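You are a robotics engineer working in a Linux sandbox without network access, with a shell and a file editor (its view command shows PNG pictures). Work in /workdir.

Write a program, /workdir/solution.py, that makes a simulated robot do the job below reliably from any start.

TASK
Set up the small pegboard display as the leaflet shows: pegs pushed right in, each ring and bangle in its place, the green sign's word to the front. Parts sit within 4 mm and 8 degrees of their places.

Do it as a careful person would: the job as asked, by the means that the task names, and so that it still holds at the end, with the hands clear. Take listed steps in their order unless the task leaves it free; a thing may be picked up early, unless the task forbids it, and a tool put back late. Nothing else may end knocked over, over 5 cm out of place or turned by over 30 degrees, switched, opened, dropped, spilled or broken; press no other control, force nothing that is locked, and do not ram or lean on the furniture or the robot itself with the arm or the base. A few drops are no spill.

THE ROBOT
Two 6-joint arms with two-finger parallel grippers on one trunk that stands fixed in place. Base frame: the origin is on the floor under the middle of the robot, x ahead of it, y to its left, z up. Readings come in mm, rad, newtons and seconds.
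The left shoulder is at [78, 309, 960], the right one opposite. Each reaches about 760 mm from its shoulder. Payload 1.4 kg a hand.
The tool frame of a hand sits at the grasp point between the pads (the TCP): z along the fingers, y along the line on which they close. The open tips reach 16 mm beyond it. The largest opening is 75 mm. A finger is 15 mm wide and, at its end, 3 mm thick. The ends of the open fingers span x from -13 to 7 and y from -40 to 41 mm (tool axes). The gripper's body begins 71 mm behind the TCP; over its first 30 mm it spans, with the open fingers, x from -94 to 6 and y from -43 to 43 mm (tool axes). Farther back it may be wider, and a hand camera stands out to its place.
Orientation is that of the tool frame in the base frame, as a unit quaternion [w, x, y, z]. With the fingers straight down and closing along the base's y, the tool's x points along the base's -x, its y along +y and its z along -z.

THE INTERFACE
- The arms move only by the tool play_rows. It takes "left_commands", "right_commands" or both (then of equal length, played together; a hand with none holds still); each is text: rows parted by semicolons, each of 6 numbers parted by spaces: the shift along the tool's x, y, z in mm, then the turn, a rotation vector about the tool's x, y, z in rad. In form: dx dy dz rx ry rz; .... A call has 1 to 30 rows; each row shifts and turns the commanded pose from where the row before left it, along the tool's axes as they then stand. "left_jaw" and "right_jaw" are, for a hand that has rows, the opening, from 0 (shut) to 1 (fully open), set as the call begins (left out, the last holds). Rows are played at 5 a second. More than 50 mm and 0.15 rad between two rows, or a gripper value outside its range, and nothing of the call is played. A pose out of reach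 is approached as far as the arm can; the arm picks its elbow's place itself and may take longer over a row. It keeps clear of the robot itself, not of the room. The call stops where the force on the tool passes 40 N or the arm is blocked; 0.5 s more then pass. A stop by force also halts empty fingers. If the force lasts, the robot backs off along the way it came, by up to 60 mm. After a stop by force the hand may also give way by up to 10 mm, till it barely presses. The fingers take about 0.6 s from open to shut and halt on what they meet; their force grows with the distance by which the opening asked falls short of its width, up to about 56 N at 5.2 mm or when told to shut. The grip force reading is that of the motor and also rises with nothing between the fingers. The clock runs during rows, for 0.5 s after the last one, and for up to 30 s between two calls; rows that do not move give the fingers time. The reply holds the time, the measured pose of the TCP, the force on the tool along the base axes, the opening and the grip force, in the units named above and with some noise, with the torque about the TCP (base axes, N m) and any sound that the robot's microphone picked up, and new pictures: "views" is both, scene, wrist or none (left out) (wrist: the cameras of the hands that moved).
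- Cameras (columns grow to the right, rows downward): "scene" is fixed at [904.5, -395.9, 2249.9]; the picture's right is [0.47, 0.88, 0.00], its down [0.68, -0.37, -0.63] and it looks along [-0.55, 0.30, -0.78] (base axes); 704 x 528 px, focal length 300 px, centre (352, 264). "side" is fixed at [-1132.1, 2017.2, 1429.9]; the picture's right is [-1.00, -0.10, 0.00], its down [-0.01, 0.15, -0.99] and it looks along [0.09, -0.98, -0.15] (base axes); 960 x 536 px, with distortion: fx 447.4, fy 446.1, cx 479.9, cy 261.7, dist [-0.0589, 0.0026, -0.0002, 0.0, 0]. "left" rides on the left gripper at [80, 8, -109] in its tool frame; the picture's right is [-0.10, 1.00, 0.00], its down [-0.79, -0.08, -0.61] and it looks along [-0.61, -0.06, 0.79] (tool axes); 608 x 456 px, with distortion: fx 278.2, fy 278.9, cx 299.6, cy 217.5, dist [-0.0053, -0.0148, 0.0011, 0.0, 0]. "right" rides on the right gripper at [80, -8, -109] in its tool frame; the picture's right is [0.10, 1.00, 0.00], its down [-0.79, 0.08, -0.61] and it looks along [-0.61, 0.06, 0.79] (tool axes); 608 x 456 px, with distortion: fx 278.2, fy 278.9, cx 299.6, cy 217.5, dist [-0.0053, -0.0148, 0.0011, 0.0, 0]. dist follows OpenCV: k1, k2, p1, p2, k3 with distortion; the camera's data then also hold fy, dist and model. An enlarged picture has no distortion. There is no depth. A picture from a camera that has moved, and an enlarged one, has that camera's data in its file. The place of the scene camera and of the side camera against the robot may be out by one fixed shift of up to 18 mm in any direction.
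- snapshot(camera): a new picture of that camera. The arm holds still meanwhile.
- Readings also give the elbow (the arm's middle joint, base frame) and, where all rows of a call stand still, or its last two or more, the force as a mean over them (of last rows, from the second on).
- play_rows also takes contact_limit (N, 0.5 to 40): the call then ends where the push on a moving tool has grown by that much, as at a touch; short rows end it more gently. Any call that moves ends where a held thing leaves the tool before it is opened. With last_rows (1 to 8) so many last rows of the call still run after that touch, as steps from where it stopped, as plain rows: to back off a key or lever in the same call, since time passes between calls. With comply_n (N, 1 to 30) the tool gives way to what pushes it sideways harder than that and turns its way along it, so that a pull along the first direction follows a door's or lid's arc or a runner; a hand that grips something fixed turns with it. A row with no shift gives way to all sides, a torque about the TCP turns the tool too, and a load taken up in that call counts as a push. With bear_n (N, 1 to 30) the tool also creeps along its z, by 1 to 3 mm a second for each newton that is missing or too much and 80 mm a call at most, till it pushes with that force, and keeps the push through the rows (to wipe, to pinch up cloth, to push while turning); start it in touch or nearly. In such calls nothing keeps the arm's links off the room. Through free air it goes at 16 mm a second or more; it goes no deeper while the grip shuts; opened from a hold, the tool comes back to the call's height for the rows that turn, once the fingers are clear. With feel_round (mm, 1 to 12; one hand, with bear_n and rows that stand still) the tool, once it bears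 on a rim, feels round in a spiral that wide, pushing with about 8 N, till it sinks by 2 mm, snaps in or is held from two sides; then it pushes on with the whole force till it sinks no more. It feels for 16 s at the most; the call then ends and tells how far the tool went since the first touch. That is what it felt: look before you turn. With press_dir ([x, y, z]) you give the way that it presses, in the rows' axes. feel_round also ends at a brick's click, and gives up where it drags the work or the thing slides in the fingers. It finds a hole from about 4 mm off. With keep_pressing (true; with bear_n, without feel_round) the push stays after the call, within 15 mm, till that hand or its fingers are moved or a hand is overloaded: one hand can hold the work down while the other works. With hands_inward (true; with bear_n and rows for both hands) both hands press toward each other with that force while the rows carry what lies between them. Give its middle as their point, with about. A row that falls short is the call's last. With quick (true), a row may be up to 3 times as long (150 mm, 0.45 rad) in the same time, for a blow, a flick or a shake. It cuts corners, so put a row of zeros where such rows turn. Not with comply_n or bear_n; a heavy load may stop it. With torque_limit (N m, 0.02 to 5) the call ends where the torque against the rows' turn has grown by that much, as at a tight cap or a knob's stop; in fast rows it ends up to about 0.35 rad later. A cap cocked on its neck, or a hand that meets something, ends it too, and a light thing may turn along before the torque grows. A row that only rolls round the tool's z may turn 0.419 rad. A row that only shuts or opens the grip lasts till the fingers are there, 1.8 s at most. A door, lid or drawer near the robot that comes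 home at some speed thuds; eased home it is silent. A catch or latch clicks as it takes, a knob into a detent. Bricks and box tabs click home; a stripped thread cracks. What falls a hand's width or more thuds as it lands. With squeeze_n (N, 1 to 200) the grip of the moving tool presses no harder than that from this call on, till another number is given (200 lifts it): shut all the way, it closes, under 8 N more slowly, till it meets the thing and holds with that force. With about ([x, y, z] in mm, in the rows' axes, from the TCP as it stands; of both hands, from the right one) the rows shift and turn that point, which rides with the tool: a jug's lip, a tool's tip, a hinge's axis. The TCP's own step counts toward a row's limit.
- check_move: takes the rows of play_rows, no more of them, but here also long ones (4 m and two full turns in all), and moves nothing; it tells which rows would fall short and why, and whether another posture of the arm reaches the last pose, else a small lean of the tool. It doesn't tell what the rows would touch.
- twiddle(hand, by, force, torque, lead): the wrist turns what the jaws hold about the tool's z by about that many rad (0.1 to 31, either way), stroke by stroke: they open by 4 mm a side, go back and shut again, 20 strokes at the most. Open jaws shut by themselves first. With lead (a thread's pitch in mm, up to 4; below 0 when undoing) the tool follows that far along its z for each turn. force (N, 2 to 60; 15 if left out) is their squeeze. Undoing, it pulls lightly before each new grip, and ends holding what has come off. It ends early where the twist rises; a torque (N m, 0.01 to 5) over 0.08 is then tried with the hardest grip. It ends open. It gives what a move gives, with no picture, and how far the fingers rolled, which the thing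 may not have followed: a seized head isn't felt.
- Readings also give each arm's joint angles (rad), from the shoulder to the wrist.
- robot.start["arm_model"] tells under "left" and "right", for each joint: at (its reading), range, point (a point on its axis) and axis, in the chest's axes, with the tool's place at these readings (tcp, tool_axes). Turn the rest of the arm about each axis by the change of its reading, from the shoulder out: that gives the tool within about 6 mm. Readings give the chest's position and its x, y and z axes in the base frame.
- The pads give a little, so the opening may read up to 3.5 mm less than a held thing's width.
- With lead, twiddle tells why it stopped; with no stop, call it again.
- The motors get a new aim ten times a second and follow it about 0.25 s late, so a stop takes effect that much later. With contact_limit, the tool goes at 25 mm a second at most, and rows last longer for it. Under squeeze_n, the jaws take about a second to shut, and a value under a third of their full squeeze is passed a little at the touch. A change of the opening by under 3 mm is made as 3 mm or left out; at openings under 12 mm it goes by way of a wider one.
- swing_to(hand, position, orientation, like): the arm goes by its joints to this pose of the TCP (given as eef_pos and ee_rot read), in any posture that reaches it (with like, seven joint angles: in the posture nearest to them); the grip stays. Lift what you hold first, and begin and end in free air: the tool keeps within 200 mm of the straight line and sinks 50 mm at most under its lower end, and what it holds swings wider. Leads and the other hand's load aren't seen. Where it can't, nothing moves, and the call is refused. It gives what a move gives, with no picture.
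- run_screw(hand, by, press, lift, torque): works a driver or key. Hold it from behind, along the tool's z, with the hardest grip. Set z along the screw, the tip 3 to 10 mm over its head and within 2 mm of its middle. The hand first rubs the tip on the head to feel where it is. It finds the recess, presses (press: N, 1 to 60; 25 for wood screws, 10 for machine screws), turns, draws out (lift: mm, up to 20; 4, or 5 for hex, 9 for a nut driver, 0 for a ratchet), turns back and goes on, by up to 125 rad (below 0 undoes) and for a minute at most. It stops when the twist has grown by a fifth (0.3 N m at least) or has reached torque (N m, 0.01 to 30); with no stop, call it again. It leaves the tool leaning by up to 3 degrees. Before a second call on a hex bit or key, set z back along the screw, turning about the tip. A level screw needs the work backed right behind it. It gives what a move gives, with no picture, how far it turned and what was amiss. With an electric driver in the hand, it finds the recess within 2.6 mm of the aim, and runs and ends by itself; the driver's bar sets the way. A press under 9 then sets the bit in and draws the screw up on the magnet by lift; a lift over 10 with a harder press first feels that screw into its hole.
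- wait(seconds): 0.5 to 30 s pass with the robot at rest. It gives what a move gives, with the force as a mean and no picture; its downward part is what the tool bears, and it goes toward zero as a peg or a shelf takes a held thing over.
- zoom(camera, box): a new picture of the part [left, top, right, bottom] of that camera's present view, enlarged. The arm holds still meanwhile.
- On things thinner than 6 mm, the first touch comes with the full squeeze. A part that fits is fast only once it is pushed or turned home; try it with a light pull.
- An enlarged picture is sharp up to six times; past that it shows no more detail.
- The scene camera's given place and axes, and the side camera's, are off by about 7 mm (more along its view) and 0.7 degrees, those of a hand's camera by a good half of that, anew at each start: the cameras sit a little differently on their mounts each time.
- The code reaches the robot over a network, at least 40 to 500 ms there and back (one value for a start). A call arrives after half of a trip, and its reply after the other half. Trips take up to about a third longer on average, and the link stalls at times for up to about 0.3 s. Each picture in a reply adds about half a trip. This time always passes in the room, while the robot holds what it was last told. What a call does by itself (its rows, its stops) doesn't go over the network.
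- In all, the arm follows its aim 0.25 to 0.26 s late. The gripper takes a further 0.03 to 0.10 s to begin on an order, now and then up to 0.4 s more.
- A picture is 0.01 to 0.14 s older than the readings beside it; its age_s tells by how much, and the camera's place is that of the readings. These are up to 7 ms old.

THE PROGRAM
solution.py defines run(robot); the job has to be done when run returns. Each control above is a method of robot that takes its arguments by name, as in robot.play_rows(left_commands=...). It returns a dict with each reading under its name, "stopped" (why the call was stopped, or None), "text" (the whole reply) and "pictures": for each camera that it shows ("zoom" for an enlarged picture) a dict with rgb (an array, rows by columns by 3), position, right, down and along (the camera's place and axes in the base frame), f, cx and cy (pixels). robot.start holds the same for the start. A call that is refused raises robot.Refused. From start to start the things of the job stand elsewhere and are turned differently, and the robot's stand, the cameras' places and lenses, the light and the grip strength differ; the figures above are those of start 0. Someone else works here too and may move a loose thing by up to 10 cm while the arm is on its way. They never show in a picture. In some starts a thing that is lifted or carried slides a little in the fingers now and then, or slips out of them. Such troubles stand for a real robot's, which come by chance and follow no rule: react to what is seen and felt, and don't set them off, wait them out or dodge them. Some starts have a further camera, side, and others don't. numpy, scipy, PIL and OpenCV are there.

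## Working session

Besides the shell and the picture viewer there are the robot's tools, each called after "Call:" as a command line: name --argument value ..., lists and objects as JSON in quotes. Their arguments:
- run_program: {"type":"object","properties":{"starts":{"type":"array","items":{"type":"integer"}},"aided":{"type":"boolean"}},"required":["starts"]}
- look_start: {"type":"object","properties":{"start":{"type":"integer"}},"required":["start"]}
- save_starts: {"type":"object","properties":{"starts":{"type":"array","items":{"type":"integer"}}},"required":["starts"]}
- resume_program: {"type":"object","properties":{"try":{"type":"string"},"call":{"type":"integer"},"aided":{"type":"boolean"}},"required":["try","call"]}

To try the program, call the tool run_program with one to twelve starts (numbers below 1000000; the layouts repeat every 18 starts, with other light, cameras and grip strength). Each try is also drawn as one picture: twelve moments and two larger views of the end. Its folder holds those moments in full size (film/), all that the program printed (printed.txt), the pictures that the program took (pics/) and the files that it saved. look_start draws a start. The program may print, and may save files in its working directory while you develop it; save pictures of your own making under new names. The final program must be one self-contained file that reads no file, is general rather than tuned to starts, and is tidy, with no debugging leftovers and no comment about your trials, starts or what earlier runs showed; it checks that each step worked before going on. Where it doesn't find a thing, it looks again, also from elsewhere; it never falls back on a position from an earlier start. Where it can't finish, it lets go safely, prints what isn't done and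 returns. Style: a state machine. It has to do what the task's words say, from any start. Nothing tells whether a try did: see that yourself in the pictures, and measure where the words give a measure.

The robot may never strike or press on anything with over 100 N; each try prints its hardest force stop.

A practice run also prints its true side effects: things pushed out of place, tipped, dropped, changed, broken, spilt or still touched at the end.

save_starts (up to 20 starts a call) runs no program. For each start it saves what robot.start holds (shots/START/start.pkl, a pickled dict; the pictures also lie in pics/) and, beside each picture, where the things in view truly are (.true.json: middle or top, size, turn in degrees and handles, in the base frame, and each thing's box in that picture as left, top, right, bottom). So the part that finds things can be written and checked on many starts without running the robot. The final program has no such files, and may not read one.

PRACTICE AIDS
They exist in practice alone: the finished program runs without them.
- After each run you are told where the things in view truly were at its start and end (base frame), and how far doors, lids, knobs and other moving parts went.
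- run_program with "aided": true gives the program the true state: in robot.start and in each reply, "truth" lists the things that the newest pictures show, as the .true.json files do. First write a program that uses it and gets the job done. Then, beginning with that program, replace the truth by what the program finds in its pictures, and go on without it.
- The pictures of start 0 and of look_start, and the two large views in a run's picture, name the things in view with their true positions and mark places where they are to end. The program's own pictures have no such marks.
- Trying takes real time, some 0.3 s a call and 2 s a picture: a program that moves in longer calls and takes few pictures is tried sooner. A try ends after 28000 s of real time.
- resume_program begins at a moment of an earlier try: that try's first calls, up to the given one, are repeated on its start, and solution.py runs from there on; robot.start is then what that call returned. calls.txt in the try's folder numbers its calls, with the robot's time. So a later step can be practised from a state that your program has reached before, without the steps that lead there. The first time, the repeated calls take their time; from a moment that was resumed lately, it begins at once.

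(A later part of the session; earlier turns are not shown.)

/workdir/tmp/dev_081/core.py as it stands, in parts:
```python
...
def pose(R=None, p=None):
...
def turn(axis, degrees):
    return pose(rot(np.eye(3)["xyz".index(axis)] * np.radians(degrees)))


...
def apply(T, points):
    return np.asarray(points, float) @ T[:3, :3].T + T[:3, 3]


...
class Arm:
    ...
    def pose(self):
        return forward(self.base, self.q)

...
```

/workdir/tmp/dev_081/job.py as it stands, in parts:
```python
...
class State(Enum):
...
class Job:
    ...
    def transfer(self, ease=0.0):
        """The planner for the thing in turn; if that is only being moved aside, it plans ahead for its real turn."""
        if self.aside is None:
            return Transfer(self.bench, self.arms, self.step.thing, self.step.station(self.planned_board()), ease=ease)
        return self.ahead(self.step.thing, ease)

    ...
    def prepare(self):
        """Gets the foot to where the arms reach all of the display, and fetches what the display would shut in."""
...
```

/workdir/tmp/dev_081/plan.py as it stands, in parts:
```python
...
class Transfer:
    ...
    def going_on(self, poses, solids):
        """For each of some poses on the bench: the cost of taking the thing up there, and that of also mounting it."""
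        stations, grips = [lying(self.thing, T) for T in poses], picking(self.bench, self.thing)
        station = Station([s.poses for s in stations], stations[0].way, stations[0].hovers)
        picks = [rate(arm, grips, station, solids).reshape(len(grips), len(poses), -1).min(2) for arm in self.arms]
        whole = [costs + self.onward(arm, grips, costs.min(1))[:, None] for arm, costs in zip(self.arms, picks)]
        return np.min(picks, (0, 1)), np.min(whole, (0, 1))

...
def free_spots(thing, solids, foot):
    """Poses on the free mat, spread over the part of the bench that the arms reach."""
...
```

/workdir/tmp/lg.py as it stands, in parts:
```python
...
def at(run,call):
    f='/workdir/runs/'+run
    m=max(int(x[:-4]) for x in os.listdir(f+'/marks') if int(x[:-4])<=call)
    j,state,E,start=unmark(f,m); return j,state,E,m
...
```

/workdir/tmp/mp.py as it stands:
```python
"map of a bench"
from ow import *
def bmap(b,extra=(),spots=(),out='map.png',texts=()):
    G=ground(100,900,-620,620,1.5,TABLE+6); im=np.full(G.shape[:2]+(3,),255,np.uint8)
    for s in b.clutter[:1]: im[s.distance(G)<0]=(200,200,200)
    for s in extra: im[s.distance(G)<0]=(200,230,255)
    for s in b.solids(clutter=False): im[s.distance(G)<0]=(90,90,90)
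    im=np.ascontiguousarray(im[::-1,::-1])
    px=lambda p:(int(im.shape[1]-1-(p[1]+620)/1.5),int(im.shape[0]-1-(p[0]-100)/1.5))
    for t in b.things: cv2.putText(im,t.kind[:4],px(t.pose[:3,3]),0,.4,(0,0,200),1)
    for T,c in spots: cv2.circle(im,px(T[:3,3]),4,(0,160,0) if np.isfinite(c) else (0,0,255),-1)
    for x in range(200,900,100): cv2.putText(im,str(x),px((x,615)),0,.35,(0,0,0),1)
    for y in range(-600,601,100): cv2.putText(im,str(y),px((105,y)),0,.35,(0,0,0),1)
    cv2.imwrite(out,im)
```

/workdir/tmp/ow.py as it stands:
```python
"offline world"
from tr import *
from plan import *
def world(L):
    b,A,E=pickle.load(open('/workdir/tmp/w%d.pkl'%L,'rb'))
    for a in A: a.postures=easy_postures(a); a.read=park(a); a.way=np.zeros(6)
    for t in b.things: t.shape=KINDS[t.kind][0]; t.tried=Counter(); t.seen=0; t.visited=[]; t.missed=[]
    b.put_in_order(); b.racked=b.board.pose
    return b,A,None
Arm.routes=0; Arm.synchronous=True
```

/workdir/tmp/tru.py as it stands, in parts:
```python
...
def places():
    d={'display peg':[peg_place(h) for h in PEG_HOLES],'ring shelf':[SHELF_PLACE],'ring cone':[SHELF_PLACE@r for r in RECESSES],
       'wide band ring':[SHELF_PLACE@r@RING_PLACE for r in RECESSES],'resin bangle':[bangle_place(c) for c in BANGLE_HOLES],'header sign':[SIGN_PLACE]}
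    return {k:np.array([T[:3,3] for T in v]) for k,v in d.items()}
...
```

```bash
cd /workdir/tmp; cat > ev.py <<'EOF'
"true end offsets from pasted numbers: name | F x y z yaw | B x y z | parts: kind letter + x y z ..."
from tru import *
AB=dict(p='display peg',S='ring shelf',c='ring cone',r='wide band ring',b='resin bangle',G='header sign')
for line in sys.stdin:
    w=line.split()
    if not w: continue
    items=[];k=None;buf=[]
    for x in w[1:]:
        if x.isalpha(): k=x
        else:
            buf.append(float(x))
            if len(buf)==(4 if k=='F' else 3): items.append((k,np.array(buf))); buf=[]
    d=dict(items); R=turn('z',(d['F'][3]+180)%180-90)
    # the yaw is rounded; refine it within half a degree from the y-symmetric parts
    def offs(B): 
        out=[]
        for k,p in items:
            if k in AB:
                e=apply(inv(B),p)-places()[AB[k]]; n=np.linalg.norm(e,axis=1).argmin(); out.append((k+str(n),e[n]))
        return out
    for name,B in (('foot',pose(p=d['F'][:3])@R@SEAT),('board',pose(p=d['B'])@R)):
        o=offs(B); o.sort(key=lambda x:-np.linalg.norm(x[1]))
        print(w[0],name,'B%s'%apply(inv(B),d['B']) if name=='foot' else '',' '.join('%s %.1f%s'%(k,np.linalg.norm(e),e) for k,e in o[:4]))
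EOF
python ev.py <<'EOF'
210 F 541 89 757 -58 B 546 93 864 p 472 154 810 520 77 809 567 1 855 471 153 945 518 77 945 566 0 945 S 492 114 818 c 511 84 846 474 144 846 b 468 152 920 515 75 920 563 -2 920 G 545 92 990
199 F 505 93 757 -73 B 512 94 864 p 456 171 809 509 -1 855 454 171 944 482 85 945 508 -1 945 S 466 126 817 c 456 161 846 477 90 846 r 455 161 856 477 90 856 b 505 -4 830 453 169 920 478 85 920 504 -1 920
200 F 506 -26 757 -66 B 512 -22 864 p 446 47 810 483 -35 810 520 -116 855 446 46 945 482 -35 945 519 -117 945 S 462 4 818 c 448 37 846 476 -28 846 b 516 -116 830 443 45 920 479 -37 920 514 -118 920 G 510 -22 990
201 F 607 161 757 -58 B 614 164 864 p 539 223 809 588 148 810 635 73 854 538 223 944 586 148 944 634 71 944 S 561 183 818 c 542 214 846 581 153 846 r 541 213 856 580 152 856 b 631 72 830 533 222 920 583 146 920
203 F 547 22 757 -73 B 554 24 864 p 498 102 809 524 16 809 549 -70 855 497 101 945 523 16 945 549 -71 945 S 506 58 817 c 515 23 846 496 95 846 r 515 23 856 b 545 -70 830 493 99 920 517 15 920 545 -74 920
226 F 520 -237 757 -134 B 525 -242 864 p 566 -156 809 503 -220 809 440 -284 855 565 -155 945 502 -219 945 439 -284 945 S 532 -186 817 c 507 -211 846 556 -161 846 r 555 -161 856 507 -210 856 b 439 -281 830 560 -153 920 498 -217 920
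EOF
```

```text
210 foot B[-1.9  0.7  0.5] p4 4.3[-3.6  2.  -1. ] p5 4.1[-3.7  1.3 -1. ] p3 3.6[-3.2  1.4 -1. ] c1 3.4[-0.8  2.7 -2. ]
210 board  c1 3.3[ 1.   1.9 -2.5] c0 2.9[ 1.5  0.4 -2.5] p4 2.6[-1.7  1.3 -1.5] S0 2.6[ 0.8  1.4 -2. ]
199 foot B[-1.3 -1.1  0.5] p3 4.2[-3.7 -0.5 -2. ] c1 4.2[-0.4 -3.7 -2. ] r1 4.2[-0.4 -3.7 -2. ] S0 3.3[-0.4 -2.  -2.5]
199 board  c1 3.7[ 0.9 -2.6 -2.5] r1 3.7[ 0.9 -2.6 -2.5] p3 3.6[-2.5  0.6 -2.5] S0 3.3[ 0.9 -0.9 -3. ]
200 foot B[-1.1  1.2  0.5] b2 4.1[-2.9  2.7 -1. ] b3 3.9[-0.2  3.7 -1. ] p4 3.8[-3.3  1.5 -1. ] G0 3.7[-3.   2.   0.7]
200 board  b3 3.1[ 0.9  2.5 -1.5] c0 2.9[ 1.  -1.1 -2.5] p3 2.8[-2.1 -1.  -1.5] b2 2.7[-1.7  1.5 -1.5]
201 foot B[-0.7 -1.2  0.5] p3 4.0[-3.4 -0.9 -2. ] p0 3.5[-2.6 -1.4 -2. ] b0 3.5[-3.2  0.9 -1. ] p5 3.3[-2.5 -0.6 -2. ]
201 board  p3 3.7[-2.7  0.3 -2.5] b0 3.6[-2.5  2.1 -1.5] b3 3.5[ 1.2  3.  -1.5] p4 3.3[-1.7  1.3 -2.5]
203 foot B[-1.  -0.1  0.5] c0 4.2[-0.2  3.7 -2. ] b1 4.2[-3.5  2.1 -1. ] c1 3.9[-3.1  1.3 -2. ] r1 3.9[-3.1  1.3 -2. ]
203 board  c0 4.7[ 0.8  3.9 -2.5] b1 3.7[-2.5  2.2 -1.5] c1 3.6[-2.1  1.4 -2.5] r1 3.6[-2.1  1.4 -2.5]
226 foot B[-1.2 -0.1  0.5] p5 3.5[-3.4 -0.1 -1. ] p4 3.4[-3.2  0.4 -1. ] b0 3.1[-2.3 -1.8 -1. ] p2 2.9[-2.6  0.6 -1. ]
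226 board  S0 3.4[ 1.6  0.1 -3. ] r0 3.2[ 0.8 -1.9 -2.5] c0 3.2[ 1.5 -1.2 -2.5] r1 2.9[ 0.3  1.5 -2.5]
```

```bash
cd /workdir; sed -n 76,88p dev/see.py
```

```text
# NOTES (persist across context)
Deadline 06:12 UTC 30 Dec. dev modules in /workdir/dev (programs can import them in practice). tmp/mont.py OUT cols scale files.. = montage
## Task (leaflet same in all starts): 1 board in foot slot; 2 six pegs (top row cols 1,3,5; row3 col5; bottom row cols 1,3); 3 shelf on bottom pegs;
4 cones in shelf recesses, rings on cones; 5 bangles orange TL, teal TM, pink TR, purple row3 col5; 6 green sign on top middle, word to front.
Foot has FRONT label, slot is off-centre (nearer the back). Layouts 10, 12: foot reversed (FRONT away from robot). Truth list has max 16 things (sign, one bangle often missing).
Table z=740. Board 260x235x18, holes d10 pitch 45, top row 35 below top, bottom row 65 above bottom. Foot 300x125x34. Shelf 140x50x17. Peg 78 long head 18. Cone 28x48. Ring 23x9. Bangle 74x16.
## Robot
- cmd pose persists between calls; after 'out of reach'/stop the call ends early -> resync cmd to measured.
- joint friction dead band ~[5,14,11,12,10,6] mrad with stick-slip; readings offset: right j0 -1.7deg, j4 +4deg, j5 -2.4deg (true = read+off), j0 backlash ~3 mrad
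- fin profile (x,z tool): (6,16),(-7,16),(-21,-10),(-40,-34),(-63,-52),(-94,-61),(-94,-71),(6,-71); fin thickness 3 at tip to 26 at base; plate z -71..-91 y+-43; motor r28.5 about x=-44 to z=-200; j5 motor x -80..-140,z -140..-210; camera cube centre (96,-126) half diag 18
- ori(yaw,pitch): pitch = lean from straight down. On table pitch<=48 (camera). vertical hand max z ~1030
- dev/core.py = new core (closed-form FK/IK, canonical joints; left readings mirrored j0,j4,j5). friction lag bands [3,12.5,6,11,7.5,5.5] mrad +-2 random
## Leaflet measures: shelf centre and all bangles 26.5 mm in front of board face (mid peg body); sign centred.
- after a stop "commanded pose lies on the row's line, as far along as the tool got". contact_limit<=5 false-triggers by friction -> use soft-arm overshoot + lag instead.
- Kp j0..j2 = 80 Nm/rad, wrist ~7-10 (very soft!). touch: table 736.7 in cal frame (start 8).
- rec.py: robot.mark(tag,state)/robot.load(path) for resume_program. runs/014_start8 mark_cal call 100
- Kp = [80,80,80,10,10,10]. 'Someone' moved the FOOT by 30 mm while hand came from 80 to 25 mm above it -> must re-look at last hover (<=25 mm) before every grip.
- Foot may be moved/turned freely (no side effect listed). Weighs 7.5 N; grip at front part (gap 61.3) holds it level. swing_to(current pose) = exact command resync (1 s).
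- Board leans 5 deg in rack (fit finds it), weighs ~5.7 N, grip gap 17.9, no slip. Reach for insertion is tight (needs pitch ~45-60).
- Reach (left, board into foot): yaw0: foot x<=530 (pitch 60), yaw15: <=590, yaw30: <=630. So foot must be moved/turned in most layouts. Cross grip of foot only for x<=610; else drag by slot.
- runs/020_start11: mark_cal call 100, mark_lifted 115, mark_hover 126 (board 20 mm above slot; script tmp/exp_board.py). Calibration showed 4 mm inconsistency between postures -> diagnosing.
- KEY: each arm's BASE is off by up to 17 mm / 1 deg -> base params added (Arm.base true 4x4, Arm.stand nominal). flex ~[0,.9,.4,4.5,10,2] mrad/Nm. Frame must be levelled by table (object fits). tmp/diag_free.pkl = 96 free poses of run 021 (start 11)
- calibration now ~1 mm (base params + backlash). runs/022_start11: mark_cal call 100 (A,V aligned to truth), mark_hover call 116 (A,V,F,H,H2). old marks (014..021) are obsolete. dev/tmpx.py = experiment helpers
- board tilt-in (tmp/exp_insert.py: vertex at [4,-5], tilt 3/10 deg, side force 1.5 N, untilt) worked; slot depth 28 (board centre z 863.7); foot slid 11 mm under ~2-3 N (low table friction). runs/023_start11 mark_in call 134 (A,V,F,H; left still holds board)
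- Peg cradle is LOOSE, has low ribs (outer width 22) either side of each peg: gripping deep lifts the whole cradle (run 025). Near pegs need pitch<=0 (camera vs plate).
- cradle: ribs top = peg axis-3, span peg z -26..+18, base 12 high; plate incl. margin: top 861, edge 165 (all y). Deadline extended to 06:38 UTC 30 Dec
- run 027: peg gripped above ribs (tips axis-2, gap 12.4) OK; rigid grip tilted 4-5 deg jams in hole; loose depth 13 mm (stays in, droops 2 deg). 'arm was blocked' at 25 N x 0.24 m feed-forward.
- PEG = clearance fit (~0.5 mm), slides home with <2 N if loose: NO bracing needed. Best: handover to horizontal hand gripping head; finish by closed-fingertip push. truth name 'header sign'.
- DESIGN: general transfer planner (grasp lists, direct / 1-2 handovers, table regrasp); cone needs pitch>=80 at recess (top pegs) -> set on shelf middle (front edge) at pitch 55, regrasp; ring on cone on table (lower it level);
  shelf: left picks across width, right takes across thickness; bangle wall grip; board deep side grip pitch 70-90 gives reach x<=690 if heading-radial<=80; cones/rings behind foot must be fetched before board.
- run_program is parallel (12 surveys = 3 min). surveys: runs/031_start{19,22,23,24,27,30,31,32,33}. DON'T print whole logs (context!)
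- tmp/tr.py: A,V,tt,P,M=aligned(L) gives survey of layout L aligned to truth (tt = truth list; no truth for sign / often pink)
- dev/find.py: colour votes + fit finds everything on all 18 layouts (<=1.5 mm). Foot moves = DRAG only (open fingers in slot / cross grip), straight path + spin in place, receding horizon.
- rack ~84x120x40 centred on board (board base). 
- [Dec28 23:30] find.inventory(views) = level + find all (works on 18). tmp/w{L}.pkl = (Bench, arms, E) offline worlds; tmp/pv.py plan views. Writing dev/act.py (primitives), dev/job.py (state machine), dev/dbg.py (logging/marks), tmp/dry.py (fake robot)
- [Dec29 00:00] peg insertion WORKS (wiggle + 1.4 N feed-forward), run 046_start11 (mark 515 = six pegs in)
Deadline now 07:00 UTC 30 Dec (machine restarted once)
        points = np.c_[r * np.cos(a), r * np.sin(a), z]
        tangents = unit(np.c_[slope * np.cos(a), slope * np.sin(a), np.ones(len(a))])
        return np.vstack([self.points, points]), np.vstack([self.tangents, tangents]), np.r_[self.sharp, z > 1e9]


HOLES = {(row, column): np.array([0.0, 90.0 - 45 * column, 82.5 - 45 * row]) for row in range(4) for column in range(5)}
FOOT = Block((125, 300, 34), [((8.25, 0, 17), (9.4, 130.7, 28))], spacing=5.0)
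BOARD = Block((18, 260, 235), bores=[(h, 0, 5.0, 10) for h in HOLES.values()], spacing=4.0)
SHELF = Block((50, 140, 17), [((0, y, -8.5), (30, 7.7, 7)) for y in (-45, 45)],
              [((0, y, 8.5), 2, 15.8, 4) for y in (-36, 36)], 3.0)
SIGN = Block((31.5, 140, 44.6), [((0, 0, -22.3), (9.8, 80, 14))], spacing=3.0)
PEG = Turned([(6.3, -39), (9, -36), (9, -32), (7, -30.2), (7, 21.3), (4.9, 21.5), (4.9, 37.4), (3.6, 38.8)], 0, (0, 1, 2))
CONE = Turned([(12.5, -24), (13.9, -22.6), (13.9, -13.5), (4.35, 22), (1.2, 24)], 0, (0,))
```

```bash
cd /workdir/tmp; grep -E "^\[[0-9]+\] (PICK|SLIDE)|  by |  foot " ../runs/081_start208/log.txt | awk '{printf "%s %s %s %s %s| ",$1,$2,$3,$4,$5}' | cut -c1-1500; cat > c1.py <<'EOF'
from lg import *
from mp import bmap
np.set_printoptions(precision=1,suppress=True,linewidth=220)
run='081_start208'
calls=[int(l.split(']')[0][1:]) for l in open('/workdir/runs/%s/log.txt'%run) if 'PICK pink' in l or 'PICK purple' in l]
print(calls)
ims=[]
for c in (calls[0],calls[2]):
    j,state,E,m=at(run,c); b=j.bench
    if state is not State.PICK: j.prepare()
    th=j.step.thing; plan=j.transfer(0.0)
    spots=free_spots(th,plan.solids+plan.later+j.aside,b.foot.pose)
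    picks,costs=plan.going_on(spots,plan.later); now=plan.going_on(spots,plan.solids)[0]
    print(th.kind,j.corners)
    for T,p,c_,n in zip(spots,picks,costs,now):
        if np.isfinite(p): print(T[:2,3],'%.1f %.1f %.1f'%(p,c_,n),end=' | ')
    bmap(b,j.aside,list(zip(spots,picks+now))); ims.append(cv2.imread('map.png')[:,100:730])
cv2.imwrite('map.png',np.hstack(ims))
EOF
python c1.py
```

```text
[76] PICK orange 444s | [88] by right 8 | [112] PICK teal 507s | [125] by right 2 | [147] PICK pink 551s | [160] by right 9 | [184] PICK pink 594s | [198] by left 10 | [221] PICK purple 642s | [232] PICK purple 664s | [241] PICK purple 681s | [250] PICK purple 697s | [259] PICK cone 714s | [272] by right 15 | [293] PICK ring 777s | [305] by right 7 | [329] PICK ring 825s | [342] by right 10 | [370] SLIDE board 876s | [388] foot [ 661.67 -86.22| [388] PICK cone 891s | [406] by left 6 | [431] SLIDE board 956s | [454] foot [ 663.39 -85.36| [454] SLIDE board 977s | [478] foot [661.79 -93.29 -76.64]| [478] SLIDE board 1004s | [501] foot [661.54 -88.64 -24.77]| [501] PICK purple 1030s | [510] PICK purple 1047s | [519] PICK purple 1064s | [528] PICK purple 1080s | [537] PICK purple 1095s | 
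[147, 184, 221, 232, 241, 250, 501, 510, 519, 528, 537]
pink [array([ 662. ,  -90.3, -174.1]), array([662. , -90.3, -24. ]), array([ 516. , -225.3,  -44. ])]
[664. 310.] 2.8 4.9 4.2 | [664. 324.] 2.8 4.9 3.2 | [664. 338.] 2.9 5.0 3.1 | [664. 352.] 3.0 5.1 3.2 | [650. 352.] 1.8 4.0 1.9 | [636. 352.] 1.2 3.5 1.2 | [622. 352.] 1.0 3.5 1.0 | [664. 366.] 3.1 5.2 3.2 | [650. 366.] 1.9 4.0 1.9 | [636. 366.] 1.2 3.4 1.2 | [622. 366.] 1.0 3.3 1.0 | [608. 366.] 0.9 3.2 0.9 | [594. 366.] 0.8 3.1 0.8 | [622. 380.] 1.1 3.2 1.1 | [636. 380.] 1.2 3.3 1.2 | [650. 380.] 2.0 4.1 2.0 | [664. 380.] 3.3 5.4 3.3 | [608. 380.] 0.9 3.0 0.9 | [594. 380.] 0.8 3.0 0.8 | [608. 394.] 0.9 3.0 0.9 | [622. 394.] 1.1 3.2 1.1 | [636. 394.] 1.3 3.4 1.3 | [650. 394.] 2.2 4.2 2.2 | [664. 394.] 3.6 5.7 3.6 | [594. 394.] 0.8 2.9 0.8 | purple [array([ 662. ,  -90.3, -174.1]), array([662. , -90.3, -24. ]), array([ 516. , -225.3,  -44. ])]
```

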